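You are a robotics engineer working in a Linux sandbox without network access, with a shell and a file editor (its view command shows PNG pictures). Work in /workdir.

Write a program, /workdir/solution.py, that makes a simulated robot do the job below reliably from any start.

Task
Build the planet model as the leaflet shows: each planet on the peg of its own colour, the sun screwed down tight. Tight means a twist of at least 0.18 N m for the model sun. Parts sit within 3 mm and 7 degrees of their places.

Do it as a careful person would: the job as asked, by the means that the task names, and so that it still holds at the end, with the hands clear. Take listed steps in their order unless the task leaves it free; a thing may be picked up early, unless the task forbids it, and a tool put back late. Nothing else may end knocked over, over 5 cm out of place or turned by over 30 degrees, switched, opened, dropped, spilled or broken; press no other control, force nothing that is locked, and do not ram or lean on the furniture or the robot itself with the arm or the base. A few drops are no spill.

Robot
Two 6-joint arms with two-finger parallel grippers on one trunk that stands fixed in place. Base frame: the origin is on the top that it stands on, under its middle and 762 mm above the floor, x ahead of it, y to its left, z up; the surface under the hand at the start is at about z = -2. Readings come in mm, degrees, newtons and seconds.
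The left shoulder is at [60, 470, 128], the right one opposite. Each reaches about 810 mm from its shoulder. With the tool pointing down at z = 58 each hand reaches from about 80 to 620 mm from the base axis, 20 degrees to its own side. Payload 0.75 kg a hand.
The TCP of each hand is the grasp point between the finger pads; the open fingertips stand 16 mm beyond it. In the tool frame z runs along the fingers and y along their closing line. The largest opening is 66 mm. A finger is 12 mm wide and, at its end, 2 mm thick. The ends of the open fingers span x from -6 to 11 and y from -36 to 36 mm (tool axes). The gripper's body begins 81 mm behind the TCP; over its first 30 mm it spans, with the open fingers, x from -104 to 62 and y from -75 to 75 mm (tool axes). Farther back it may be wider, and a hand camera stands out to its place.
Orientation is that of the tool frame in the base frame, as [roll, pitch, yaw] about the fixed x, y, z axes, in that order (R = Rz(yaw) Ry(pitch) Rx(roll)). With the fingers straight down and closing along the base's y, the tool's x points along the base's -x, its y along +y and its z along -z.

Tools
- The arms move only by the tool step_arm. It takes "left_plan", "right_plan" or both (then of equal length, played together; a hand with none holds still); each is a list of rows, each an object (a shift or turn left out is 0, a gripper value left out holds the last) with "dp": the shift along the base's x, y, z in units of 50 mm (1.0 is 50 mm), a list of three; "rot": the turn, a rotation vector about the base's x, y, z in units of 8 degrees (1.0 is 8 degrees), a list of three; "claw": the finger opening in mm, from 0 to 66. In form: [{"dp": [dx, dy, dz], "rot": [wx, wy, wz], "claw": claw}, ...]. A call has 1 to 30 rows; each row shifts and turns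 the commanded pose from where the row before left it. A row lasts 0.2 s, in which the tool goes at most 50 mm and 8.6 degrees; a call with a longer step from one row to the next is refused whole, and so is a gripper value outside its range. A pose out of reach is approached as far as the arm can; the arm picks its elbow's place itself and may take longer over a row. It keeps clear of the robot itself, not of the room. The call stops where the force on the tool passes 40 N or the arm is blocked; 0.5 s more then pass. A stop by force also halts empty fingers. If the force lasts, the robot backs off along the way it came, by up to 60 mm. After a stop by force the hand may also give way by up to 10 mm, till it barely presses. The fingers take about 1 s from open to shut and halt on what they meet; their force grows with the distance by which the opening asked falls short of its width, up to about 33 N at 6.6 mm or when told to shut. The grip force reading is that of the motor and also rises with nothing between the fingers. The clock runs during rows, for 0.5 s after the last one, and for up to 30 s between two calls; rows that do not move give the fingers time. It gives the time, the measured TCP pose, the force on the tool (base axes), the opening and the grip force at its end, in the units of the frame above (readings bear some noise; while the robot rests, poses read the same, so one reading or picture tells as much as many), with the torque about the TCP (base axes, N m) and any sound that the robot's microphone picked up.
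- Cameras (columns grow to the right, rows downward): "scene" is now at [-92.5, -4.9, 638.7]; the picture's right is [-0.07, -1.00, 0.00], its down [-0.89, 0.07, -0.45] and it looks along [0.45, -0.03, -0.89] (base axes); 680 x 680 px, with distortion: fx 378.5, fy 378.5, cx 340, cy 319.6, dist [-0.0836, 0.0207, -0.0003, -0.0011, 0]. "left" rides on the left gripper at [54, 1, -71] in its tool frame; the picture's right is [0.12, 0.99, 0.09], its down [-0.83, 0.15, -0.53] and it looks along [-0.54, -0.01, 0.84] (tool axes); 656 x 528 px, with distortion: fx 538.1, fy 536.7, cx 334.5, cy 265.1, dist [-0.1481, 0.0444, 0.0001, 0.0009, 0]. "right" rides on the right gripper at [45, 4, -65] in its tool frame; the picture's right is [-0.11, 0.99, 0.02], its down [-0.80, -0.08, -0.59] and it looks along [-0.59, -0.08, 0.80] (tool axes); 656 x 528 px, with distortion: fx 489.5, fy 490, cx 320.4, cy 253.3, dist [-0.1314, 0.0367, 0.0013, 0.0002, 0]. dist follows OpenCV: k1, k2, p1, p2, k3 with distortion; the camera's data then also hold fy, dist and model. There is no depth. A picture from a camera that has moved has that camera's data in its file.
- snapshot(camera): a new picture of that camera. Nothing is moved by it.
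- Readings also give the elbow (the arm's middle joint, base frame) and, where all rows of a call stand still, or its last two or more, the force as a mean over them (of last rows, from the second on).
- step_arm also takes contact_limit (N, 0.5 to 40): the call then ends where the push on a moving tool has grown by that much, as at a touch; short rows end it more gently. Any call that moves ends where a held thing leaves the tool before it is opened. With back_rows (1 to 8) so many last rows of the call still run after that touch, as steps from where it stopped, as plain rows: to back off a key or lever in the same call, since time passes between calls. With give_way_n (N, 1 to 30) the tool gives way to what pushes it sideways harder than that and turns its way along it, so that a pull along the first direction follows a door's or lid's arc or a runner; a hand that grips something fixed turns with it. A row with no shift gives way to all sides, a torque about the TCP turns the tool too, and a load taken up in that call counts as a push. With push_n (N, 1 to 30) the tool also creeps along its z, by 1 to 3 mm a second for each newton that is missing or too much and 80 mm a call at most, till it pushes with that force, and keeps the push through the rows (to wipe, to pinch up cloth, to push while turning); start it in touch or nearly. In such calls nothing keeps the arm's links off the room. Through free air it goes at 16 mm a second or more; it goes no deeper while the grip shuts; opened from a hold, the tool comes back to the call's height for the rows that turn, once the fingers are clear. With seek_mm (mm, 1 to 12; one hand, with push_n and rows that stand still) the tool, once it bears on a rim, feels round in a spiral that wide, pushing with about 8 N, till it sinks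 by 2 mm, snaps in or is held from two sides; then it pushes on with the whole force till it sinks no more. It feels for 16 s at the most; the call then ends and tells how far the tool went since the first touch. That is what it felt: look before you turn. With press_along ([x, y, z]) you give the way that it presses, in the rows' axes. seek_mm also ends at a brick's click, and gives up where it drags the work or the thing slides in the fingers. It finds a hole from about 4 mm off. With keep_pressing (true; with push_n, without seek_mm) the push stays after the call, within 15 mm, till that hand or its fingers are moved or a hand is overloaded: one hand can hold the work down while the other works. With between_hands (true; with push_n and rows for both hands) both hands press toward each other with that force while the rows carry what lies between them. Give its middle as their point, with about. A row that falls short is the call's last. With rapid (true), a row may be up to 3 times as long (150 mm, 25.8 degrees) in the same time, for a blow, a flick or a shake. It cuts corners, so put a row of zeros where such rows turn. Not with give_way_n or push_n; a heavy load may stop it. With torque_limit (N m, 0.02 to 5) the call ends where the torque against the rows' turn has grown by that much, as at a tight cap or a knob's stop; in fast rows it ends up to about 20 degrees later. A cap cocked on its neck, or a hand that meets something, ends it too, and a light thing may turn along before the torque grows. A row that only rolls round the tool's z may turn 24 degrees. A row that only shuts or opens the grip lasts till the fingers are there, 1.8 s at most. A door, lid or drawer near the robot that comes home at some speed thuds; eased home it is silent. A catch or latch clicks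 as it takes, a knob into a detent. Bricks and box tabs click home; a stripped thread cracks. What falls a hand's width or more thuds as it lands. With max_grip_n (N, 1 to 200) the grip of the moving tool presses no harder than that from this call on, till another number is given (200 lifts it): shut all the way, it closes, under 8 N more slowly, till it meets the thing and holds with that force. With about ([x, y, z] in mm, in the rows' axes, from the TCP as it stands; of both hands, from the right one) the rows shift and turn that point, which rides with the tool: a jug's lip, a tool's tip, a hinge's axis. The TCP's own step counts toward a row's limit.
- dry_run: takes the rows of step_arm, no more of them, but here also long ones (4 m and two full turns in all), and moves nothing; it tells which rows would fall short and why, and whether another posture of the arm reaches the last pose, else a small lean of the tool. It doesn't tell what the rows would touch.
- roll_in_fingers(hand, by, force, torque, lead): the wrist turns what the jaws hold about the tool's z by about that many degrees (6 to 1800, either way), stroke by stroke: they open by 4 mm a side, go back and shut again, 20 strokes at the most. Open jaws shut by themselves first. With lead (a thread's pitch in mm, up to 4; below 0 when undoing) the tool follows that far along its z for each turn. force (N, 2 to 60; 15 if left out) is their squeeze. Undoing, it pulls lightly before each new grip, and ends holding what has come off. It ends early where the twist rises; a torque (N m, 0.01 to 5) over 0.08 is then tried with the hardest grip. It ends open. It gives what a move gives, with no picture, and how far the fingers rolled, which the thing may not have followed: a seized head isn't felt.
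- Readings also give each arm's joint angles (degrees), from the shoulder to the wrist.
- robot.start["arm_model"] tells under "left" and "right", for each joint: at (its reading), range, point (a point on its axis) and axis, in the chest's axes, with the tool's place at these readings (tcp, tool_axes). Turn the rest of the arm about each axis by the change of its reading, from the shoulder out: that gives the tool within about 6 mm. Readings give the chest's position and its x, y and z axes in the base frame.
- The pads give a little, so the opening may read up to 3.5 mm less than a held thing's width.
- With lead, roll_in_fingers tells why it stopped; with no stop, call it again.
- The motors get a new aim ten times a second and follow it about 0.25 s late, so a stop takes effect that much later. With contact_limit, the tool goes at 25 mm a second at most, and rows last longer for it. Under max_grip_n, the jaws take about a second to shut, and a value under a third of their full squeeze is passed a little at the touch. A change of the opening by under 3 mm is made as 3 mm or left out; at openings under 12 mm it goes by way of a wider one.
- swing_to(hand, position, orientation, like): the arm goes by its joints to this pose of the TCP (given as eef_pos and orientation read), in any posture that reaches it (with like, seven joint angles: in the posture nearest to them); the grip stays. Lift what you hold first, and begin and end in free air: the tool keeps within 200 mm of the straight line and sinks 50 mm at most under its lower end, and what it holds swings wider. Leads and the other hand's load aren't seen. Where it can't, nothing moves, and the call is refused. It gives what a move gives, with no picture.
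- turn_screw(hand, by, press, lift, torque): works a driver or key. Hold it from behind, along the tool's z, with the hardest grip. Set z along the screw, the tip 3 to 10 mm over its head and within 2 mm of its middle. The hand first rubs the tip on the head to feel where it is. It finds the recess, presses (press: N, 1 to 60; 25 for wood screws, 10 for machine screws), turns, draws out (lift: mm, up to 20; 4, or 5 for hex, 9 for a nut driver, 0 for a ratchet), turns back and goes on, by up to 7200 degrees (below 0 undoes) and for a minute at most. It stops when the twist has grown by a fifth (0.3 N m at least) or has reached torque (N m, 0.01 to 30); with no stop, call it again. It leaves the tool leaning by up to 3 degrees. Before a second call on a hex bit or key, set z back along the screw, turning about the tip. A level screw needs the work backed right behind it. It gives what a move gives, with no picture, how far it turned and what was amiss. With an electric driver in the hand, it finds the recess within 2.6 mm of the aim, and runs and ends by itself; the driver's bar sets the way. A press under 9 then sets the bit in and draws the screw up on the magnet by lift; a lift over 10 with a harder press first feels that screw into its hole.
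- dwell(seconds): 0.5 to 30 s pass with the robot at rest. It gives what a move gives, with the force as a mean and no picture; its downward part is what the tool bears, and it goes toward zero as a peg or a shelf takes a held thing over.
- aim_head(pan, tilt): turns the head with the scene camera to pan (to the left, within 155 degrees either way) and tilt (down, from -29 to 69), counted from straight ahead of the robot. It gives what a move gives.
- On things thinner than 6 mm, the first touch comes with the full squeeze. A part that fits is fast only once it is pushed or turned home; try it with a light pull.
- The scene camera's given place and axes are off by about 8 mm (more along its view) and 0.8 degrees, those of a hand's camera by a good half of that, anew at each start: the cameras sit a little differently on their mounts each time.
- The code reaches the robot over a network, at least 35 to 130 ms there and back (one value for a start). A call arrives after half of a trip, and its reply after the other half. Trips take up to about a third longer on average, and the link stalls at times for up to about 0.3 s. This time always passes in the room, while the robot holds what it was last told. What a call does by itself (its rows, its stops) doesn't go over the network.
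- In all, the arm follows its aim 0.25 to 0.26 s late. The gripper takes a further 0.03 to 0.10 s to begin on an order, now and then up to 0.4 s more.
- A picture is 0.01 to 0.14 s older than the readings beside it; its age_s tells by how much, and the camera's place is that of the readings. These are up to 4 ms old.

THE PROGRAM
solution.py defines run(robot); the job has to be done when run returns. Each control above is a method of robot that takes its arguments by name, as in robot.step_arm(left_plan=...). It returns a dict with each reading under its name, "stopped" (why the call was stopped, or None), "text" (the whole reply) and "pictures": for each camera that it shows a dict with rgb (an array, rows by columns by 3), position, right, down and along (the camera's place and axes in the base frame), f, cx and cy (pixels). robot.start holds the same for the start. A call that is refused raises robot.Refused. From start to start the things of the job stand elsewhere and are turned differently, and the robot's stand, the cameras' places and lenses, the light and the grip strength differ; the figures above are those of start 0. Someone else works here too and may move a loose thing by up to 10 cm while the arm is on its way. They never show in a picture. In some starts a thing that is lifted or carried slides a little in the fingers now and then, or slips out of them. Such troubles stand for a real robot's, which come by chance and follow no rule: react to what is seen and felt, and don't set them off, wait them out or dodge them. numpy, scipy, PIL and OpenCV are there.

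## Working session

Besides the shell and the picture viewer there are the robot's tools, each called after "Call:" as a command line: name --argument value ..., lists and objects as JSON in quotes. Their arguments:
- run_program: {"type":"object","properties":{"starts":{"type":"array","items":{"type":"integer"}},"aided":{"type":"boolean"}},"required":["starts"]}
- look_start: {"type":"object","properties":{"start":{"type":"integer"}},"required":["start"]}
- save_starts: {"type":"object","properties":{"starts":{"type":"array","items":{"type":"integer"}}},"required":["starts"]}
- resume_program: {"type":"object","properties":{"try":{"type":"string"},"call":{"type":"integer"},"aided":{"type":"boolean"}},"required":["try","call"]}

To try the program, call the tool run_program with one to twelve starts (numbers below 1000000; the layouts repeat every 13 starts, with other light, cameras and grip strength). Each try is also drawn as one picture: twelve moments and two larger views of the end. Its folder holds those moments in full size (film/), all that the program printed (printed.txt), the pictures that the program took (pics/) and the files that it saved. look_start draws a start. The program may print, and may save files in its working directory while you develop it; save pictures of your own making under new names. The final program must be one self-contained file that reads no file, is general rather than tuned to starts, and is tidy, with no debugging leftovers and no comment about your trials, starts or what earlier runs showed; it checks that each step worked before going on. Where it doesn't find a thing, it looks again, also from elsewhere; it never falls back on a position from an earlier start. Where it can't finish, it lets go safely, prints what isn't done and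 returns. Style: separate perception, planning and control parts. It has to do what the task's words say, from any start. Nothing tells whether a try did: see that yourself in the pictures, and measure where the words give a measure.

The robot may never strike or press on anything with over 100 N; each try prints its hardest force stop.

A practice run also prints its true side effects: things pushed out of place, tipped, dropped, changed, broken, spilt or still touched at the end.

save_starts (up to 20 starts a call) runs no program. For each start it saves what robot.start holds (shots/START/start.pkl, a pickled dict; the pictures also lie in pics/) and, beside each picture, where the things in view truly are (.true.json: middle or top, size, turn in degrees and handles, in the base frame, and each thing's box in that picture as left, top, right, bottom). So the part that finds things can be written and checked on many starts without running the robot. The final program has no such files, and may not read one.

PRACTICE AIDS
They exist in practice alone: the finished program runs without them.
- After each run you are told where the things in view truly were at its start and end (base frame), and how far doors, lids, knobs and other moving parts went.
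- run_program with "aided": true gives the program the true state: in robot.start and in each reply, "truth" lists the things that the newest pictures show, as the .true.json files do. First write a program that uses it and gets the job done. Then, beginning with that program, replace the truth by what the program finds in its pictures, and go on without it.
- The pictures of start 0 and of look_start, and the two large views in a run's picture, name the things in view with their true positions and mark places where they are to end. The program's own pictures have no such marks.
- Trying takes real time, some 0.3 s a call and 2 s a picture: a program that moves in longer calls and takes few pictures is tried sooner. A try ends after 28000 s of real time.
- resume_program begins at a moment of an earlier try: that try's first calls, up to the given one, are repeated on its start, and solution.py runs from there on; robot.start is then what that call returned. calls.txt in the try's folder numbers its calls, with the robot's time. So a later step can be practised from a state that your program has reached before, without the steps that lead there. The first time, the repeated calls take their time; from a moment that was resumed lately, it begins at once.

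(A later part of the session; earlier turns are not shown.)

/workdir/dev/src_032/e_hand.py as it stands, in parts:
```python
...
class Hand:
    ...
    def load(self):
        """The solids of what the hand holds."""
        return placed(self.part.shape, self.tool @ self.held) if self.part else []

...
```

```bash
cd /workdir; cat dev/src/e_hand.py; cat dev/harness.py; cat dev/mk.sh; cat dev/release.py
```

```text
# ======================================================================================
# Control
# ======================================================================================

class Trouble(Exception):
    """A step did not work out."""


class Hand:
    """One arm with its gripper and camera. Poses given to it and by it are true ones, as far as calibrated.

    A joint moves only once its motor's aim leads it by more than its friction allows. The hand keeps track of
    the aim and adds the needed lead to each move.
    """

    FRICTION = np.radians([0.155, 0.28, 0.43, 0.14, 0.19, 0.12])
    FRICTION_PER_LOAD = np.radians([0, 0.074, 0, 0, 0, 0])
    DROOP_PER_LOAD = np.radians([0, 0.15, 0.12, 0, 0, 0])
    SCATTER = np.radians(0.12) * np.vstack([np.random.default_rng(0).normal(size=(24, 6)) * side for side in (-1, 1)])

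    def __init__(self, robot, side):
        self.robot, self.side = robot, side
        self.chain = Chain(robot.start['arm_model'][side], robot.start['chest position'])
        self.part = self.held = None        # what the hand holds, and its pose in the tool
        self._read(robot.start)
        self.aim = self.q
        self.pressing = 0.0                 # how far below the tool its command lies while something bears it
        self.picture = robot.start['pictures'].get(side) or robot.snapshot(camera=side)['pictures'][side]
        self.calibration = Calibration(self.chain, inverse(self.chain.forward(self.q)) @ stated_pose(self.picture))

    def _read(self, reply):
        stated = pose(reply[self.side + '_eef_pos'],
                      Rotation.from_euler('xyz', reply[self.side + '_orientation'], degrees=True).as_matrix())
        q = np.radians(np.delete(reply[self.side + '_joint angles'], 2))
        noise = np.r_[0.1, 0.1, 0.1, np.radians([0.05, 0.05, 0.05])]
        rates = np.vstack([self.chain.jacobian(q, stated[:3, 3]) / noise[:, None], np.eye(6) / np.radians(0.04)])
        miss = np.r_[twist_between(self.chain.forward(q), stated) / noise, np.zeros(6)]
        self.q = q + np.linalg.lstsq(rates, miss, rcond=None)[0]
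        self.opening = reply[self.side + '_gripper_width']
        self.lift = reply.get(self.side + '_mean force', reply[self.side + '_force'])[2]
        self.twist = -stated[:3, 2] @ reply[self.side + '_ft_torque']

    @property
    def tool(self):
        return self.calibration.tool(self.q)

    @property
    def load(self):
        """The solids of what the hand holds."""
        return placed(self.part.shape, self.tool @ self.held) if self.part else []

    @property
    def mouth(self):
        """Where the hole in the underside of the held part is, in the tool's axes."""
        return carry(self.held, -self.part.foot * UP)

    def camera(self, opening=None):
        """The hand's camera in the tool's axes, with the fingers in its picture if their opening is given."""
        return Camera(self.picture, self.calibration.mount, None if opening is None else pose(), opening)

    def look(self):
        picture = self.robot.snapshot(camera=self.side)['pictures'][self.side]
        return View(picture, self.calibration.camera(self.q), self.tool, self.opening)

    def reaches(self, tool, spare=3.0):
        return self.calibration.readings_for(tool, spare) is not None

    def joints_for(self, tool):
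        q = self.calibration.readings_for(tool, 1.5)
        if q is None:
            raise Trouble(f'the {self.side} hand cannot reach {np.round(tool[:3, 3])}')
        return q

    def _friction(self, q):
        return self.FRICTION + self.FRICTION_PER_LOAD * np.abs(self.chain.gravity(q))

    def _droop(self, q):
        return self.DROOP_PER_LOAD * self.chain.gravity(q)

    def _step(self, rows, expected_stop=None, **options):
        """Plays rows and says whether all were played; any stop but the expected kind is trouble."""
        for first in range(0, len(rows), 30):
            try:
                reply = self.robot.step_arm(**{self.side + '_plan': rows[first:first + 30]}, **options)
            except self.robot.Refused as refusal:
                raise Trouble(f'a move of the {self.side} hand was refused: {refusal}') from None
            self._read(reply)
            if reply['stopped']:
                self.aim = self.q + self._droop(self.q)
                if expected_stop and expected_stop in reply['stopped']:
                    return False
                raise Trouble(reply['stopped'])
        return True

    def follow(self, path, claw=None, free=True):
        """Runs through a list of joint readings, one row each; free says that nothing will hold the tool back."""
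        aims, anchor, expected, way = [self.aim], self.q, self.q, np.zeros(6)
        for q in path:
            moving = np.abs(q - anchor) > np.radians(0.08)
            way = np.where(moving, np.sign(q - anchor), way)
            anchor = np.where(moving, q, anchor)
            friction = self._friction(q)
            aims.append(q + way * friction)
            expected = np.clip(expected, aims[-1] - friction, aims[-1] + friction)
        rows = []
        for a, b in itertools.pairwise(self.chain.forward(q - self._droop(q)) for q in aims):
            twist = twist_between(a, b) / np.repeat([50.0, np.radians(8)], 3)
            count = int(max(np.linalg.norm(twist[:3]), np.linalg.norm(twist[3:]))) + 1
            rows += [{'dp': list(twist[:3] / count), 'rot': list(twist[3:] / count)} for _ in range(count)]
        if claw is not None:
            rows[0]['claw'] = float(claw)
        self.pressing = 0.0
        self._step(rows + [{}])
        surprise = (self.q - expected) * free
        self.aim = aims[-1] + surprise - 0.5 * np.clip(surprise, -0.007, 0.007)
        if np.abs(surprise).max() > np.radians(4):
            self.aim = self.q + self._droop(self.q)
            raise Trouble(f'the {self.side} hand fell short of its goal')

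    def slide(self, *goals, step=15.0, free=True):
        """Goes straight to one pose after the other, by step mm or a third as many degrees a row."""
        path = []
        for start, goal in itertools.pairwise([self.tool, *goals]):
            twist = twist_between(start, goal)
            count = int(max(np.linalg.norm(twist[:3]), 3 * np.degrees(np.linalg.norm(twist[3:]))) / step) + 1
            path += [self.joints_for(nudged(start, twist * k / count)) for k in range(1, count + 1)]
        self.follow(path, free=free)

    def nudge(self, *shifts, point=(0, 0, 0)):
        """Shifts a point that rides with the tool by rows that do not turn, which is the arm's finest move.

        The rows are chosen to miss least on average, which leaves joints at rest that need not move.
        """
        q, friction, stated = self.q, self._friction(self.q), self.chain.forward(self.q)
        per_mm = np.linalg.inv(self.chain.jacobian(q, stated[:3, 3]))[:, :3]
        rates = self.chain.jacobian(q, carry(stated, point))[:3]

        def outcome(aim):
            return (0.98 * (np.clip(q, aim - friction, aim + friction) - q) + 0.02 * (aim - self.aim)) @ rates.T

        def misses(order):
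            miss = outcome(aim + per_mm @ order + self.SCATTER) - wanted
            return np.r_[miss[:, :2].ravel() / len(miss) ** 0.5, 0.6 * miss[:, 2].mean(), 0.03 * (order - shift)]

        rows, aim, wanted = [], self.aim, outcome(self.aim)
        for shift in shifts:
            wanted = wanted + shift
            start = min(shift + grid(*[(-4, 4, 5)] * 3), key=lambda order: np.sum(misses(order) ** 2))
            order = least_squares(misses, start).x
            aim = aim + per_mm @ order
            count = int(np.linalg.norm(order) / 4) + 1
            rows += [{'dp': list(order / 50 / count)}] * count
        self._step(rows + [{}] * 3)
        lag = (rates @ (self.q - q) - outcome(aim))[2]
        self.aim, self.pressing = aim, lag if lag + self.lift / 2 > 2.5 else 0.0
        if not self.pressing:
            moved = np.abs(self.q - q) > np.radians(0.1)
            ahead = np.where(moved & (len(shifts) == 1), np.sign(self.q - q), np.clip((aim - self.q) / friction, -1, 1))
            self.aim = self.q + ahead * friction

    def bring(self, point, target):
        """Nudges a point that rides with the tool to a target and gives how far it is then off to the side."""
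        self.nudge(target - carry(self.tool, point), point=point)
        dbg('   bring', target - carry(self.tool, point))
        if self.lift > 8 and self.pressing > 2:
            raise Trouble(f'the {self.side} hand has met something')
        return np.linalg.norm((target - carry(self.tool, point))[:2])

    def lower(self, way, point=(0, 0, 0), firmness=5.0):
        """Goes down till something bears the tool, which is expected after way mm; False if nothing does."""
        floor = self.tool[2, 3] - way
        for _ in range(20):
            self.nudge(-np.clip(self.tool[2, 3] - self.pressing - floor + 2, 2, 6) * UP, point=point)
            dbg('   lower', round(self.tool[2, 3] - floor, 1), 'press', round(self.pressing, 1), self.lift)
            if self.pressing + self.lift / 2 > firmness:
                return True
            if self.tool[2, 3] < floor - 3.5:
                break
        return False

    @property
    def roll_angle(self):
        """The last joint's angle in degrees, counted the way that a screw is tightened."""
        return np.degrees(self.chain.sense * self.q[5])

    def roll(self, degrees, step=22.0, **options):
        """Turns the last joint, step degrees a row; False if a limit on the torque ended that."""
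        count = int(abs(degrees) / step) + 1
        axis = self.chain.forward(self.aim - self._droop(self.aim))[:3, 2]
        self.aim = self.aim + np.eye(6)[5] * self.chain.sense * np.radians(degrees)
        return self._step([{'rot': list(axis * degrees / count / 8)}] * count + [{}], 'torque', **options)

    def set_fingers(self, opening):
        self._step([{'claw': float(np.clip(opening, 0, 66))}, {}, {}])
        if opening:
            self.aim = np.clip(self.aim, self.q - self._friction(self.q), self.q + self._friction(self.q))


# ---- development harness ----
import pickle as _pk, traceback as _tb, time as _time, glob as _glob
np.set_printoptions(precision=2,suppress=True,linewidth=220)
_LOG=[]; _DBG=open('dbg.txt','w'); _TRUTH={}; _T0=_time.time(); NOTES={'fits':[],'states':[]}; _LAST={}
TRUE={'base':'star base','sun':'model sun','ring':'planet ring',**{n:n+' orbit arm' for n in ARMS},**{n:'planet '+n for n in PLANETS}}
def dbg(*a):
    print(f'[{len(_LOG)}]',*[round(float(x),2) if isinstance(x,(float,np.floating)) else x for x in a],file=_DBG); _DBG.flush()
def show(T): return f'{np.round(T[:3,3],1)} yaw {np.degrees(yaw_of(T)):.1f} tilt {np.round(np.degrees(T[:2,2]),1)}'
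def manner(T): return f'h{np.degrees(np.arctan2(-T[0,1],T[1,1])):.0f}p{np.degrees(np.arctan2(-T[2,0],-T[2,2])):.0f}'
def force(h): return _LAST['r'][h.side+'_force']
def truth(n):
    t=_TRUTH.get(TRUE[n]); return t and f"<{n} {[int(x) for x in t['centre']]} y{t['yaw']:.0f} t{t['tilt']}>"
def note(what,view,shape,fit,start,*more):
    NOTES['fits'].append((view.index,what,visible_outline(view,shape,fit.pose)[1].astype(np.float32)))
    dbg('  fit',what,np.round(twist_between(start,fit.pose)*[1,1,1,57,57,57],1),round(fit.support,2),fit.count,*more)
class _Robot:
    def __init__(s,r):
        s._r=r; s.start=dict(r.start); s.Refused=r.Refused; _LAST['r']=r.start; _TRUTH.update({t['name']:t for t in r.start.get('truth',[])})
    def __getattr__(s,n):
        f=getattr(s._r,n)
        def g(**k):
            if len(_LOG)>globals().get('CAP',1100): raise _Stop()
            r=f(**k); c=dict(r); _TRUTH.update({t['name']:t for t in r.get('truth',[])})
            if 'left_force' in r: _LAST['r']=r
            c['pictures']={h:{a:(b if a!='rgb' else cv2.imencode('.png',b,[cv2.IMWRITE_PNG_COMPRESSION,1])[1].tobytes()) for a,b in p.items()} for h,p in r.get('pictures',{}).items()}
            _LOG.append(dict(call=n,args=k,reply=c))
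            extra=[l for l in r['text'].split('\n') if not l.startswith(('left_','right_','t:','chest','head pan','taken','left joints allow','right joints allow','stops so far'))]
            if extra: dbg('  ROBOT',n,extra)
            return r
        return g
_vi=View.__init__
def _vinit(s,picture,camera=None,tool=None,opening=None):
    _vi(s,picture,camera,tool,opening)
    if _LOG and _LOG[-1]['call']=='snapshot': _LOG[-1]['view']=(camera,tool,opening); s.index=len(_LOG)
View.__init__=_vinit
def _state(j):
    b=j.bench
    return _pk.loads(_pk.dumps(dict(call=len(_LOG),t=_LAST['r']['t'],key=[_LAST['r'][h.side+'_eef_pos'] for h in j.crew.hands],scale=b.kit.scale,table=b.table,base=b.base,loose=b.loose,mounted=b.mounted,
        trays={k:(t.place,t.length) for k,t in b.trays.items()},out=[h.side for h in j.crew.out],last=j.last_seen,model=j.crew.robot.start['arm_model'],
        hands=[(h.calibration.values,h.calibration.stated_mount,h.calibration.frame,h.aim) for h in j.crew.hands])))
def _restore(j,S):
    b=j.bench; b.kit=Kit(S['scale']); b.table=S['table']; b.base=S['base']; b.loose=dict(S['loose']); b.mounted=dict(S['mounted']); b.trays={k:Tray(*v[:2],{'left':34,'right':95}[k]) for k,v in S['trays'].items()}
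    j.crew.out=[h for h in j.crew.hands if h.side in S['out']]; j.last_seen=S['last']
    for h,(v,m,f,a) in zip(j.crew.hands,S['hands']): h.calibration=Calibration(h.chain,m,v); h.calibration.frame=f; h.aim=a
_mount=Job.mount
class _Stop(Exception): pass
def _m(j,name):
    NOTES['states'].append(_state(j)); _pk.dump(NOTES['states'],open('states.pkl','wb'))
    dbg('=====',name,'t',_LAST['r']['t'],'real',round(_time.time()-_T0),'cpu',round(_time.process_time()))
    if name==globals().get('STOP_AT'): raise _Stop()
    _mount(j,name)
Job.mount=_m
_run=run
def run(robot):
    R=_Robot(robot)
    try:
        if robot.start['t']>5:
            key=np.array([robot.start[s+'_eef_pos'] for s in ('left','right')])
            S=min((S for f in _glob.glob('/workdir/runs/*/states.pkl') for S in _pk.load(open(f,'rb'))),key=lambda S:np.abs(key-S['key']).sum())
            if 'STATE' in globals(): S=next(S for S in _pk.load(open(f'/workdir/runs/{STATE[0]}/states.pkl','rb')) if S['call']==STATE[1])
            dbg('resumed',S['call'],S['t'],robot.start['t'],np.abs(key-S['key']).sum()); R.start.setdefault('arm_model',S['model'])
            Job.prepare=lambda j:_restore(j,S)
        _run(R)
    except _Stop: pass
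    except Exception: print(_tb.format_exc()[-700:]); dbg(_tb.format_exc())
    finally:
        dbg('END',_LAST['r']['t'],'real',round(_time.time()-_T0),'cpu',round(_time.process_time()))
        _pk.dump(dict(log=_LOG,notes=NOTES,start={k:v for k,v in robot.start.items()}),open('log.pkl','wb'))
#!/bin/bash
cd /workdir; cat dev/src/*.py dev/harness.py "$@" > solution.py; python -m py_compile solution.py; python -m pyflakes solution.py 2>/dev/null
import ast,glob,re,subprocess,sys
src=''.join(open(f).read() for f in sorted(glob.glob('/workdir/dev/src/*.py')))
lines=src.split('\n'); drop=set()
for n in ast.walk(ast.parse(src)):
    if isinstance(n,ast.Expr) and isinstance(n.value,ast.Call) and getattr(n.value.func,'id','') in ('dbg','note'):
        drop|=set(range(n.lineno-1,n.end_lineno))
out='\n'.join(l for i,l in enumerate(lines) if i not in drop)
out=re.sub(r'\n{4,}','\n\n\n',out)
out=re.sub(r'([^\n=])\n{1,2}(# (?:====.*\n# [A-Z]|----))',r'\1\n\n\n\2',out)
open(sys.argv[1] if len(sys.argv)>1 else '/workdir/solution.py','w').write(out)
tree=ast.parse(out)
import builtins
bound={n.id for n in ast.walk(tree) if isinstance(n,ast.Name) and not isinstance(n.ctx,ast.Load)}|{n.name for n in ast.walk(tree) if isinstance(n,(ast.FunctionDef,ast.ClassDef,ast.ExceptHandler))}|{n.arg for n in ast.walk(tree) if isinstance(n,ast.arg)}|{(a.asname or a.name) for n in ast.walk(tree) if isinstance(n,(ast.Import,ast.ImportFrom)) for a in n.names}
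used={n.id for n in ast.walk(tree) if isinstance(n,ast.Name) and isinstance(n.ctx,ast.Load)}
attrs={n.attr for n in ast.walk(tree) if isinstance(n,ast.Attribute) and isinstance(n.ctx,ast.Load)}
print('undefined',used-bound-set(dir(builtins))); print('unused',bound-used-attrs-{'_',None,'__init__','run'})
print('unused attrs',{n.attr for n in ast.walk(tree) if isinstance(n,ast.Attribute)}-attrs)
for f in ast.walk(tree):
    if isinstance(f,ast.FunctionDef):
        u={n.id for n in ast.walk(f) if isinstance(n,ast.Name) and isinstance(n.ctx,ast.Load)}
        b={n.id for n in ast.walk(f) if isinstance(n,ast.Name) and isinstance(n.ctx,ast.Store)}|{a.arg for a in f.args.args}
        if b-u-{'_'}: print('in',f.name,b-u-{'_'})
for i,l in enumerate(out.split('\n')):
    if len(l)>120: print('long',i+1,l)
print(out.count('\n'),'lines')
```

```bash
cd /workdir; sed -n '755,780p' runs/032_start205/calls.txt | tr '\n' ';'; echo; python - <<'E'
import cv2,json,numpy as np
ims=[]
for n in (760,762,768,774):
    f=f'runs/032_start205/pics/{n}_left'
    j=json.load(open(f+'.json')); print(n,j['position'],j['along'])
    im=cv2.imread(f+'.png')[::-1,::-1].copy(); cv2.putText(im,str(n),(3,14),0,0.5,(0,255,255),1); ims.append(im)
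cv2.imwrite('/tmp/a.png',np.vstack([np.hstack(ims[:2]),np.hstack(ims[2:])]))
E
```

```text
755 1352.7 s snapshot;756 1356.0 s step_arm;757 1356.0 s snapshot;758 1359.5 s step_arm;759 1359.5 s snapshot;760 1363.4 s step_arm;761 1363.4 s snapshot;762 1366.1 s step_arm;763 1366.2 s snapshot;764 1369.8 s step_arm;765 1369.9 s snapshot;766 1376.5 s step_arm;767 1376.5 s snapshot;768 1377.8 s step_arm;769 1379.6 s step_arm;770 1382.4 s step_arm;771 1382.4 s snapshot;772 1386.5 s step_arm;773 1386.5 s snapshot;774 1389.8 s step_arm;775 1389.8 s snapshot;776 1394.7 s step_arm;777 1394.7 s snapshot;778 1398.0 s step_arm;779 1398.0 s snapshot;780 1404.8 s step_arm;
760 [435.8, 152.3, 186.1] [-0.2658, -0.1686, -0.9492]
762 [434.9, 150.7, 127.6] [-0.2804, -0.1788, -0.9431]
768 [430.6, 140.8, 125.9] [-0.2954, -0.1518, -0.9433]
774 [187.7, 59.0, 274.2] [0.0988, -0.3463, -0.9329]
```

View /tmp/a.png

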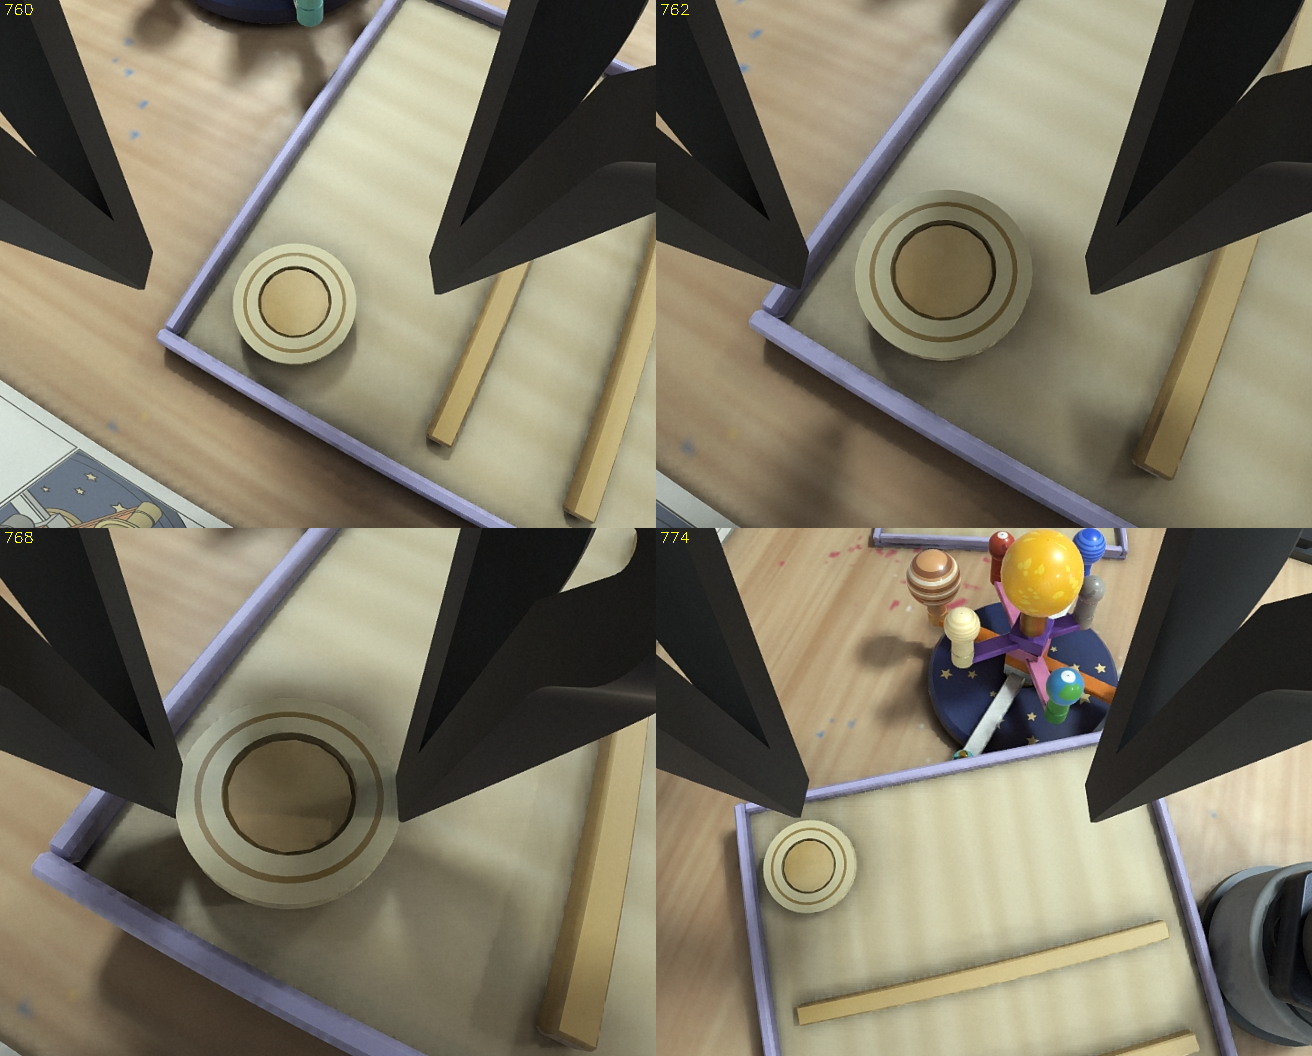

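```bash
cd /workdir; python - <<'E'
import cv2,json,numpy as np,glob
ims=[]
for s in (200,201,202,203,204,206,207,208,209,210,211):
    fs=sorted(glob.glob(f'runs/032_start{s}/pics/*_left.png'),key=lambda f:int(f.split('/')[-1].split('_')[0]))
    # last group: find the last picture with camera x>330 & z<140
    c=[f for f in fs if (lambda p:p[2]<150 and p[1]>60)(json.load(open(f[:-3]+'json'))['position'])]
    f=c[-1]; print(s,f,json.load(open(f[:-3]+'json'))['position'])
    im=cv2.resize(cv2.imread(f),(440,354),interpolation=cv2.INTER_AREA)[::-1,::-1].copy(); cv2.putText(im,str(s)+' '+f.split('/')[-1],(3,14),0,0.5,(0,255,255),1); ims.append(im)
ims.append(ims[0]*0)
cv2.imwrite('/tmp/a.png',np.vstack([np.hstack(ims[i:i+3]) for i in range(0,12,3)]))
E
```

```text
200 runs/032_start200/pics/661_left.png [406.1, 79.4, 136.8]
201 runs/032_start201/pics/675_left.png [450.9, 100.5, 135.2]
202 runs/032_start202/pics/667_left.png [395.0, 162.4, 141.2]
203 runs/032_start203/pics/650_left.png [138.7, 98.6, 113.8]
204 runs/032_start204/pics/719_left.png [438.4, 154.3, 136.5]
206 runs/032_start206/pics/642_left.png [373.6, 135.8, 102.9]
207 runs/032_start207/pics/644_left.png [157.0, 123.6, 112.2]
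208 runs/032_start208/pics/631_left.png [166.3, 113.0, 120.3]
209 runs/032_start209/pics/637_left.png [455.2, 114.2, 128.1]
210 runs/032_start210/pics/614_left.png [143.4, 113.1, 126.7]
211 runs/032_start211/pics/886_left.png [404.1, 136.5, 139.4]
```

View /tmp/a.png

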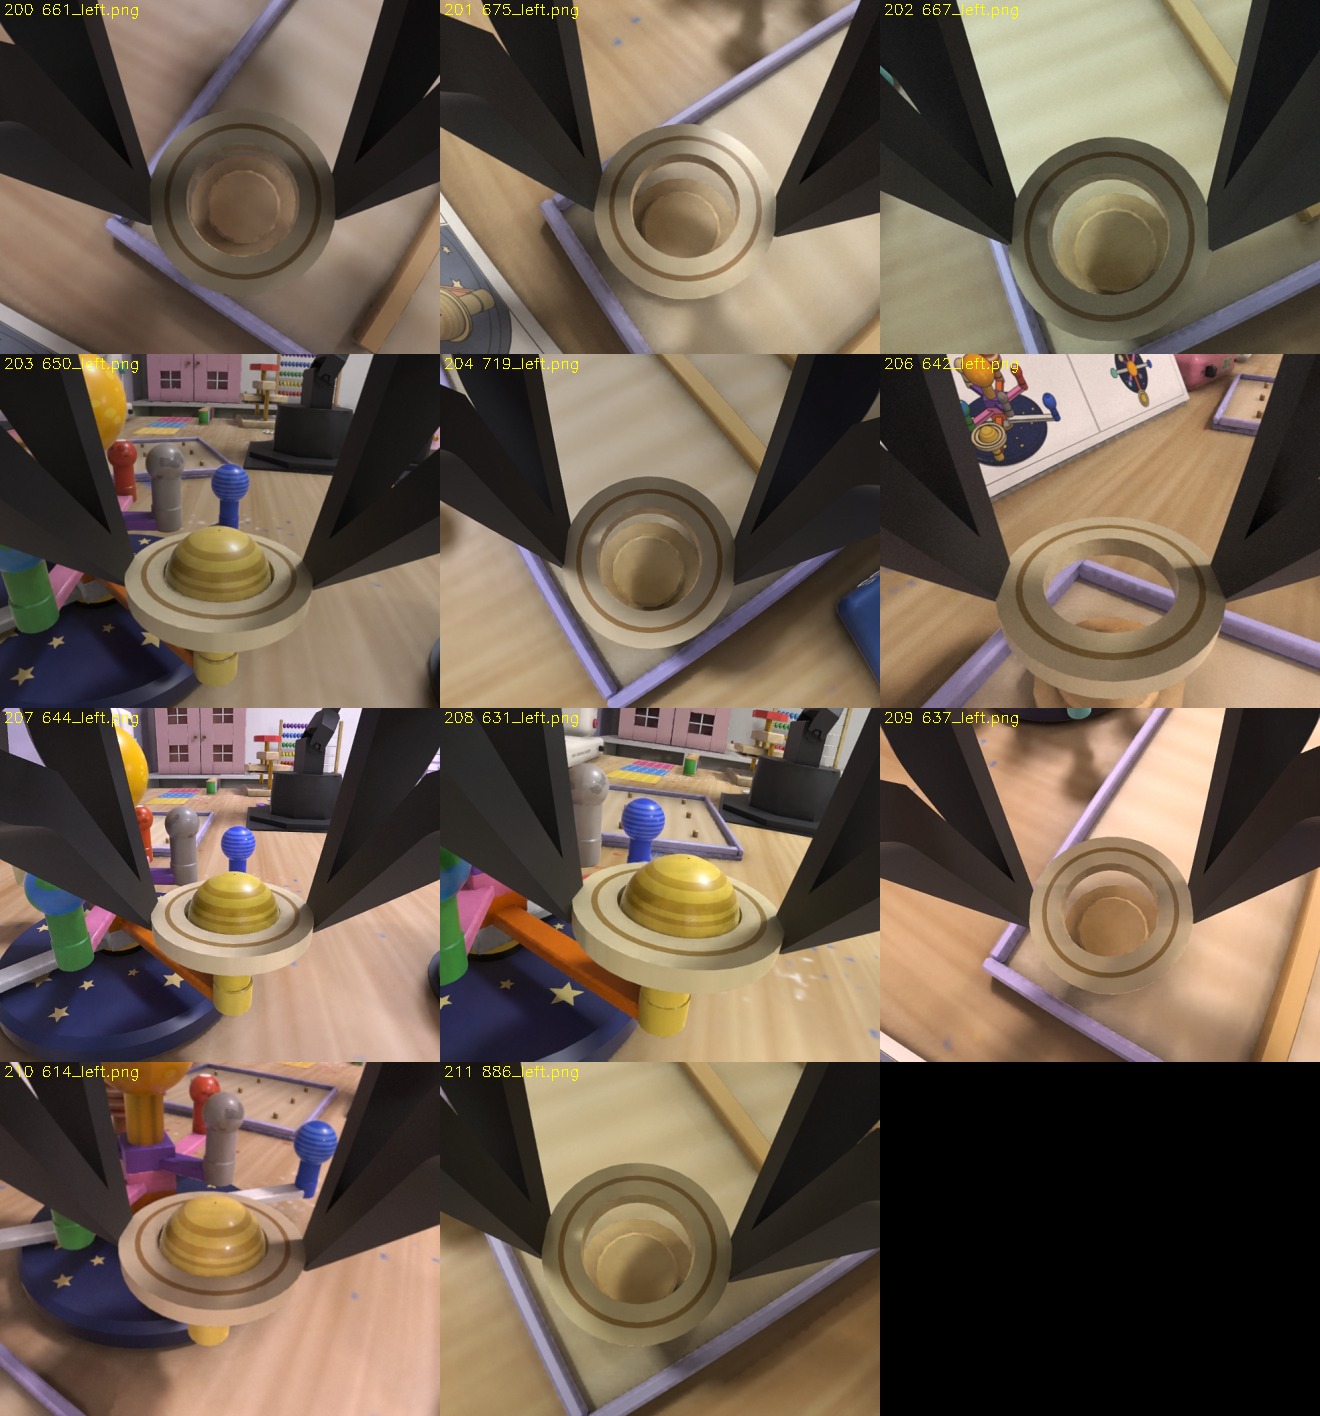

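```bash
cd /workdir; python - <<'E'
import glob
fs=sorted(glob.glob('runs/032_start205/pics/*.png'),key=lambda f:int(f.split('/')[-1].split('_')[0]))
print(fs[:8])
sn=[l.split() for l in open('runs/032_start205/calls.txt') if 'snapshot' in l]
print(len(fs),len(sn))
off=len(fs)-len(sn)
for f,s in zip(fs[off:],sn):
    n=int(f.split('/')[-1].split('_')[0])
    if 745<n<780: print(f,s)
E
sed -n '705,730p' runs/032_start205/calls.txt | tr '\n' ';'
```

```text
['runs/032_start205/pics/000_scene.png', 'runs/032_start205/pics/000_left.png', 'runs/032_start205/pics/000_right.png', 'runs/032_start205/pics/003_scene.png', 'runs/032_start205/pics/006_right.png', 'runs/032_start205/pics/008_right.png', 'runs/032_start205/pics/011_right.png', 'runs/032_start205/pics/013_right.png']
242 239
runs/032_start205/pics/752_right.png ['695', '1227.9', 's', 'snapshot']
runs/032_start205/pics/757_right.png ['700', '1233.5', 's', 'snapshot']
runs/032_start205/pics/760_left.png ['703', '1245.2', 's', 'snapshot']
runs/032_start205/pics/762_left.png ['705', '1247.0', 's', 'snapshot']
runs/032_start205/pics/768_left.png ['711', '1254.7', 's', 'snapshot']
runs/032_start205/pics/774_left.png ['717', '1265.0', 's', 'snapshot']
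runs/032_start205/pics/777_left.png ['719', '1268.3', 's', 'snapshot']
runs/032_start205/pics/779_left.png ['721', '1271.6', 's', 'snapshot']
705 1247.0 s snapshot;706 1248.7 s step_arm;707 1250.2 s step_arm;708 1251.8 s step_arm;709 1253.1 s step_arm;710 1254.7 s step_arm;711 1254.7 s snapshot;712 1259.1 s step_arm;713 1260.3 s step_arm;714 1261.6 s step_arm;715 1262.8 s step_arm;716 1264.9 s step_arm;717 1265.0 s snapshot;718 1268.3 s step_arm;719 1268.3 s snapshot;720 1271.5 s step_arm;721 1271.6 s snapshot;722 1276.5 s step_arm;723 1276.5 s snapshot;724 1280.0 s step_arm;725 1280.0 s snapshot;726 1282.8 s step_arm;727 1282.9 s snapshot;728 1290.7 s step_arm;729 1295.2 s step_arm;730 1295.2 s snapshot;
```

```bash
cd /workdir; cat > solution.py <<'E'
import numpy as np
def show(r,tag):
    print(tag,r.get('left_eef_pos'),r.get('left_orientation'),r.get('left_force'),r.get('left_ft_torque'),r.get('left_gripper_width'),r.get('left_finger_force'),r.get('stopped'))
def snap(robot):
    r=robot.snapshot(camera='left')
    print('   ',[(t['name'],t.get('centre'),t.get('size'),t.get('yaw'),t.get('tilt')) for t in r.get('truth',[]) if 'ring' in t['name'] or 'tray' in t['name']])
def run(robot):
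    open('/workdir/dev/mk.sh').read()
    show(robot.start,'start'); snap(robot)
    show(robot.step_arm(left_plan=[{'claw':0},{},{}]),'shut'); snap(robot)
    for k in range(6):
        show(robot.step_arm(left_plan=[{'dp':[0,0,0.15]},{}]),'up'); snap(robot)
    raise SystemExit
E
```

```text
(no output)
```

Call:
resume_program --try "032_start205" --call 708 --aided true

```text
start 205: the program ran to its end; ended at 1259 s after 15 calls; force stops 0; side effects: orrery ring is still touched; picture: runs/033_start205/film.png
truly, at the start (base frame, mm): star base middle [331.0, -76.0, 31.0], turned -117.0 degrees; white orbit arm middle [234.0, 205.0, 17.0], turned 93.0 degrees; orange orbit arm middle [288.0, 227.0, 17.0], turned -81.0 degrees; pink orbit arm middle [353.0, 217.0, 17.0], turned -80.0 degrees; purple orbit arm middle [402.0, 239.0, 17.0], turned 93.0 degrees; planet mercury middle [244.0, -458.0, 11.0], turned -78.0 degrees; planet venus middle [322.0, -415.0, 12.0], turned -150.0 degrees; planet earth middle [318.0, -297.0, 13.0], turned -68.0 degrees; planet mars middle [383.0, -331.0, 12.0], turned 38.0 degrees; planet jupiter middle [329.0, -374.0, 20.0], turned 78.0 degrees; planet saturn middle [257.0, -366.0, 17.0], turned 36.0 degrees; planet uranus middle [223.0, -326.0, 15.0], turned 34.0 degrees; planet neptune middle [387.0, -268.0, 15.0], turned 97.0 degrees; planet ring middle [409.0, 127.0, 11.0], turned -78.0 degrees; model sun middle [387.0, -399.0, 30.0], turned -52.0 degrees; crank sharpener middle [533.0, 428.0, 53.0], turned -83.0 degrees
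truly, at the end (base frame, mm): star base middle [213.0, -19.0, 31.0], turned -130.0 degrees; white orbit arm middle [210.0, -23.0, 23.0], turned -132.0 degrees; orange orbit arm middle [208.0, -14.0, 35.0], turned 138.0 degrees; pink orbit arm middle [214.0, -25.0, 46.0], turned -87.0 degrees; purple orbit arm middle [218.0, -18.0, 57.0], turned 9.0 degrees; planet mercury middle [176.0, -25.0, 72.0], turned -87.0 degrees; planet venus middle [260.0, -12.0, 74.0], turned 140.0 degrees; planet earth middle [210.0, 34.0, 63.0], turned -125.0 degrees; planet mars middle [217.0, -83.0, 62.0], turned 43.0 degrees; planet jupiter middle [267.0, -67.0, 59.0], turned 130.0 degrees; planet saturn middle [148.0, 39.0, 55.0], turned 154.0 degrees; planet uranus middle [273.0, 47.0, 43.0], turned 46.0 degrees; planet neptune middle [147.0, -92.0, 42.0], turned 158.0 degrees; planet ring middle [408.0, 127.0, 38.0], turned -77.0 degrees; model sun middle [213.0, -19.0, 91.0], turned -174.0 degrees; parts tray middle [316.0, 205.0, 18.0], turned -84.0 degrees
truly, parts that move: motif dial turns from 0 (shut) to 70 (open) degrees: 0 at the start, 0 to 0 on the way, 0 at the end
start [402.8, 119.4, 25.3] [179.5, -11.8, 29.7] [-2.1, 3.4, -0.1] [-0.08, -0.05, -0.03] 65.7 0.1 None
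    [('planet ring', [409.0, 127.0, 11.0], [51.0, 51.0, 6.0], -78.0, 0), ('parts tray', [319.0, 210.0, 2.0], [267.0, 256.0, 21.0], -87.0, 0)]
shut [402.5, 119.9, 25.1] [179.9, -11.7, 29.1] [-3.2, 2.3, 4.4] [-0.07, -0.14, -0.11] 49.1 27.0 None
    [('planet ring', [410.0, 126.0, 11.0], [51.0, 51.0, 6.0], -79.0, 0), ('parts tray', [319.0, 209.0, 2.0], [267.0, 256.0, 21.0], -87.0, 0)]
up [402.0, 119.8, 25.4] [180.0, -11.5, 29.3] [-0.7, 0.8, -2.7] [-0.33, -0.26, -0.11] 49.1 27.8 None
    [('planet ring', [409.0, 126.0, 11.0], [51.0, 51.0, 6.0], -79.0, 0), ('parts tray', [318.0, 208.0, 2.0], [267.0, 256.0, 21.0], -86.0, 0)]
up [400.2, 121.8, 26.4] [-179.1, -11.3, 29.6] [-0.5, 0.1, -4.9] [-0.34, -0.33, -0.07] 49.1 28.2 None
    [('planet ring', [407.0, 129.0, 12.0], [51.0, 51.0, 6.0], -78.0, 1), ('parts tray', [315.0, 209.0, 4.0], [267.0, 256.0, 21.0], -86.0, 1)]
up [400.7, 121.5, 29.9] [-178.8, -11.3, 29.7] [1.6, -0.9, -5.3] [-0.39, -0.29, -0.03] 49.1 28.1 None
    [('planet ring', [407.0, 128.0, 16.0], [51.0, 51.0, 6.0], -78.0, 2), ('parts tray', [315.0, 209.0, 7.0], [267.0, 256.0, 21.0], -85.0, 1)]
up [400.4, 121.5, 36.7] [-178.6, -11.2, 29.5] [1.0, -0.7, -4.9] [-0.36, -0.29, -0.05] 49.1 28.0 None
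    [('planet ring', [407.0, 128.0, 23.0], [51.0, 51.0, 6.0], -78.0, 3), ('parts tray', [315.0, 209.0, 12.0], [267.0, 256.0, 21.0], -85.0, 3)]
up [401.1, 120.6, 45.0] [-178.6, -11.2, 29.3] [0.0, -0.9, -5.1] [-0.35, -0.29, -0.08] 49.1 27.5 None
    [('planet ring', [408.0, 127.0, 31.0], [51.0, 51.0, 6.0], -78.0, 5), ('parts tray', [316.0, 207.0, 16.0], [267.0, 256.0, 21.0], -85.0, 5)]
up [401.5, 120.3, 52.5] [-178.5, -11.2, 29.2] [0.0, -1.3, -4.7] [-0.09, -0.13, 0.0] 49.0 26.8 None
    [('planet ring', [408.0, 127.0, 38.0], [51.0, 51.0, 6.0], -77.0, 5), ('parts tray', [316.0, 205.0, 18.0], [267.0, 256.0, 21.0], -84.0, 7)]
```

```bash
cd /workdir; cat > /tmp/probe_head.py <<'E'
import numpy as np
def show(r,tag):
    print(tag,r.get('left_eef_pos'),r.get('left_orientation'),r.get('left_force'),r.get('left_gripper_width'),r.get('left_finger_force'),r.get('stopped'),end=' ')
def snap(robot):
    r=robot.snapshot(camera='left')
    print([(t.get('centre'),t.get('yaw'),t.get('tilt')) for t in r.get('truth',[]) if 'ring' in t['name'] or 'tray' in t['name']])
E
cat /tmp/probe_head.py - > solution.py <<'E'
def run(robot):
    open('/workdir/dev/mk.sh').read()
    show(robot.step_arm(left_plan=[{'claw':0},{},{}],max_grip_n=6),'shut'); snap(robot)
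    for k in range(5):
        show(robot.step_arm(left_plan=[{'dp':[0,0,0.15]},{}]),'up'); snap(robot)
    raise RuntimeError('probe')
E
```

```text
(no output)
```

Call:
resume_program --try "032_start205" --call 708 --aided true

```text
start 205: the program crashed; ended at 1259 s after 12 calls; force stops 0; side effects: none; picture: runs/034_start205/film.png
truly, at the start (base frame, mm): star base middle [331.0, -76.0, 31.0], turned -117.0 degrees; white orbit arm middle [234.0, 205.0, 17.0], turned 93.0 degrees; orange orbit arm middle [288.0, 227.0, 17.0], turned -81.0 degrees; pink orbit arm middle [353.0, 217.0, 17.0], turned -80.0 degrees; purple orbit arm middle [402.0, 239.0, 17.0], turned 93.0 degrees; planet mercury middle [244.0, -458.0, 11.0], turned -78.0 degrees; planet venus middle [322.0, -415.0, 12.0], turned -150.0 degrees; planet earth middle [318.0, -297.0, 13.0], turned -68.0 degrees; planet mars middle [383.0, -331.0, 12.0], turned 38.0 degrees; planet jupiter middle [329.0, -374.0, 20.0], turned 78.0 degrees; planet saturn middle [257.0, -366.0, 17.0], turned 36.0 degrees; planet uranus middle [223.0, -326.0, 15.0], turned 34.0 degrees; planet neptune middle [387.0, -268.0, 15.0], turned 97.0 degrees; planet ring middle [409.0, 127.0, 11.0], turned -78.0 degrees; model sun middle [387.0, -399.0, 30.0], turned -52.0 degrees; crank sharpener middle [533.0, 428.0, 53.0], turned -83.0 degrees
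truly, at the end (base frame, mm): star base middle [213.0, -19.0, 31.0], turned -130.0 degrees; white orbit arm middle [210.0, -23.0, 23.0], turned -132.0 degrees; orange orbit arm middle [208.0, -14.0, 35.0], turned 138.0 degrees; pink orbit arm middle [214.0, -25.0, 46.0], turned -87.0 degrees; purple orbit arm middle [218.0, -18.0, 57.0], turned 9.0 degrees; planet mercury middle [176.0, -25.0, 72.0], turned -87.0 degrees; planet venus middle [260.0, -12.0, 74.0], turned 140.0 degrees; planet earth middle [210.0, 34.0, 63.0], turned -125.0 degrees; planet mars middle [217.0, -83.0, 62.0], turned 43.0 degrees; planet jupiter middle [267.0, -67.0, 59.0], turned 130.0 degrees; planet saturn middle [148.0, 39.0, 55.0], turned 154.0 degrees; planet uranus middle [273.0, 47.0, 43.0], turned 46.0 degrees; planet neptune middle [147.0, -92.0, 42.0], turned 158.0 degrees; planet ring middle [407.0, 131.0, 11.0], turned -81.0 degrees; model sun middle [213.0, -19.0, 91.0], turned -174.0 degrees; parts tray middle [316.0, 212.0, 2.0], turned -86.0 degrees
shut [403.3, 119.4, 25.3] [179.7, -11.8, 29.5] [-2.4, 2.4, 0.0] 49.8 6.8 None [([410.0, 126.0, 11.0], -79.0, 0), ([320.0, 208.0, 2.0], -87.0, 0)]
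up [402.6, 120.5, 25.4] [-179.9, -11.6, 29.5] [-0.1, 0.7, -2.0] 49.8 7.0 None [([409.0, 127.0, 11.0], -79.0, 0), ([319.0, 209.0, 2.0], -87.0, 0)]
up [401.2, 121.9, 27.2] [-179.1, -11.4, 29.4] [0.2, -0.8, -3.7] 49.8 7.6 None [([408.0, 128.0, 12.0], -79.0, 0), ([317.0, 210.0, 3.0], -86.0, 0)]
up [401.1, 122.1, 30.3] [-178.6, -11.3, 29.2] [0.6, -1.2, -4.3] 49.9 7.1 None [([407.0, 129.0, 15.0], -79.0, 1), ([317.0, 210.0, 5.0], -86.0, 1)]
up [400.5, 122.6, 37.0] [-178.5, -11.3, 29.2] [0.3, -1.1, -4.0] 49.9 7.4 None [([407.0, 129.0, 21.0], -79.0, 2), ([317.0, 211.0, 8.0], -86.0, 3)]
up [402.9, 120.3, 50.6] [-179.1, -11.4, 29.2] [0.1, 0.3, -1.0] 38.5 0.0 stopped in row 2 (left hand): the held thing left the tool; the commanded pose is now the measured one [([407.0, 131.0, 11.0], -81.0, 0), ([316.0, 212.0, 2.0], -86.0, 0)]
Traceback (most recent call last):
  File "solution.py", line 12, in run
    raise RuntimeError('probe')
RuntimeError: probe
```

```bash
cd /workdir; ls /tmp/probe_head.py; cat /tmp/probe_head.py - > solution.py <<'E'
def run(robot):
    open('/workdir/dev/mk.sh').read()
    show(robot.step_arm(left_plan=[{'claw':0},{},{}]),'shut'); snap(robot)
    show(robot.step_arm(left_plan=[{'dp':[0,0,0.17]}]*3+[{}]),'up'); snap(robot)
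    for d in ([1,0],[-2,0],[1,0],[0,1],[0,-2],[0,1]):
        show(robot.step_arm(left_plan=[{'dp':[d[0]*0.12,d[1]*0.12,0]},{}]),f'wig{d}'); snap(robot)
    for a in (0.6,-1.0,-0.2):
        show(robot.step_arm(left_plan=[{'rot':[0,0,a]},{}]),f'tw{a}'); snap(robot)
E
```

```text
/tmp/probe_head.py
```

Call:
resume_program --try "032_start205" --call 708 --aided true

```text
start 205: the program ran to its end; ended at 1264 s after 22 calls; force stops 0; side effects: the hand isn't clear of orrery ring; picture: runs/035_start205/film.png
truly, at the start (base frame, mm): star base middle [331.0, -76.0, 31.0], turned -117.0 degrees; white orbit arm middle [234.0, 205.0, 17.0], turned 93.0 degrees; orange orbit arm middle [288.0, 227.0, 17.0], turned -81.0 degrees; pink orbit arm middle [353.0, 217.0, 17.0], turned -80.0 degrees; purple orbit arm middle [402.0, 239.0, 17.0], turned 93.0 degrees; planet mercury middle [244.0, -458.0, 11.0], turned -78.0 degrees; planet venus middle [322.0, -415.0, 12.0], turned -150.0 degrees; planet earth middle [318.0, -297.0, 13.0], turned -68.0 degrees; planet mars middle [383.0, -331.0, 12.0], turned 38.0 degrees; planet jupiter middle [329.0, -374.0, 20.0], turned 78.0 degrees; planet saturn middle [257.0, -366.0, 17.0], turned 36.0 degrees; planet uranus middle [223.0, -326.0, 15.0], turned 34.0 degrees; planet neptune middle [387.0, -268.0, 15.0], turned 97.0 degrees; planet ring middle [409.0, 127.0, 11.0], turned -78.0 degrees; model sun middle [387.0, -399.0, 30.0], turned -52.0 degrees; crank sharpener middle [533.0, 428.0, 53.0], turned -83.0 degrees
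truly, at the end (base frame, mm): star base middle [213.0, -19.0, 31.0], turned -130.0 degrees; white orbit arm middle [210.0, -23.0, 23.0], turned -132.0 degrees; orange orbit arm middle [208.0, -14.0, 35.0], turned 138.0 degrees; pink orbit arm middle [214.0, -25.0, 46.0], turned -87.0 degrees; purple orbit arm middle [218.0, -18.0, 57.0], turned 9.0 degrees; planet mercury middle [176.0, -25.0, 72.0], turned -87.0 degrees; planet venus middle [260.0, -12.0, 74.0], turned 140.0 degrees; planet earth middle [210.0, 34.0, 63.0], turned -125.0 degrees; planet mars middle [217.0, -83.0, 62.0], turned 43.0 degrees; planet jupiter middle [267.0, -67.0, 59.0], turned 130.0 degrees; planet saturn middle [148.0, 39.0, 55.0], turned 154.0 degrees; planet uranus middle [273.0, 47.0, 43.0], turned 46.0 degrees; planet neptune middle [147.0, -92.0, 42.0], turned 158.0 degrees; planet ring middle [412.0, 127.0, 11.0], turned -82.0 degrees; model sun middle [213.0, -19.0, 91.0], turned -174.0 degrees; parts tray middle [320.0, 208.0, 2.0], turned -86.0 degrees
shut [402.5, 119.8, 25.1] [179.9, -11.7, 29.1] [-2.9, 3.0, 4.8] 49.1 27.5 None [([410.0, 126.0, 11.0], -79.0, 0), ([319.0, 209.0, 2.0], -87.0, 0)]
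up [400.8, 120.8, 32.9] [-178.6, -11.2, 29.5] [0.1, -0.5, -5.1] 49.1 27.7 None [([408.0, 128.0, 19.0], -78.0, 3), ([316.0, 209.0, 11.0], -86.0, 3)]
wig[1, 0] [406.6, 119.2, 38.8] [-179.2, -11.3, 29.2] [0.2, 0.0, -0.9] 22.4 0.0 stopped in row 2 (left hand): the held thing left the tool; the commanded pose is now the measured one [([412.0, 127.0, 11.0], -82.0, 0), ([320.0, 208.0, 2.0], -86.0, 0)]
wig[-2, 0] [394.7, 120.4, 30.8] [-178.1, -11.2, 29.0] [2.2, -3.6, -0.7] 0.0 21.5 None [([412.0, 127.0, 11.0], -82.0, 0), ([320.0, 208.0, 2.0], -86.0, 0)]
wig[1, 0] [397.4, 120.3, 33.3] [-178.3, -11.3, 29.0] [-0.7, 0.7, -1.3] 0.0 22.4 None [([412.0, 127.0, 11.0], -82.0, 0), ([320.0, 208.0, 2.0], -86.0, 0)]
wig[0, 1] [399.9, 124.9, 31.8] [-178.1, -11.2, 29.1] [2.0, -3.6, -0.6] 0.0 21.8 None [([412.0, 127.0, 11.0], -82.0, 0), ([320.0, 208.0, 2.0], -86.0, 0)]
wig[0, -2] [400.1, 115.1, 41.1] [-179.2, -11.5, 29.1] [-1.9, 1.0, 0.1] 0.0 21.3 None [([412.0, 127.0, 11.0], -82.0, 0), ([320.0, 208.0, 2.0], -86.0, 0)]
wig[0, 1] [399.8, 117.9, 37.0] [-179.0, -11.3, 29.2] [2.1, -2.9, 0.8] 0.0 21.9 None [([412.0, 127.0, 11.0], -82.0, 0), ([320.0, 208.0, 2.0], -86.0, 0)]
tw0.6 [398.4, 120.6, 38.0] [-178.9, -11.2, 33.4] [-1.1, 2.6, 0.2] 0.0 21.5 None [([412.0, 127.0, 11.0], -82.0, 0), ([320.0, 208.0, 2.0], -86.0, 0)]
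tw-1.0 [399.7, 118.2, 33.6] [-178.8, -11.1, 26.1] [1.8, -3.2, -0.3] 0.0 21.8 None [([412.0, 127.0, 11.0], -82.0, 0), ([320.0, 208.0, 2.0], -86.0, 0)]
tw-0.2 [399.7, 118.3, 32.6] [-178.5, -11.1, 24.4] [2.1, -2.9, -0.9] 0.0 22.0 None [([412.0, 127.0, 11.0], -82.0, 0), ([320.0, 208.0, 2.0], -86.0, 0)]
```

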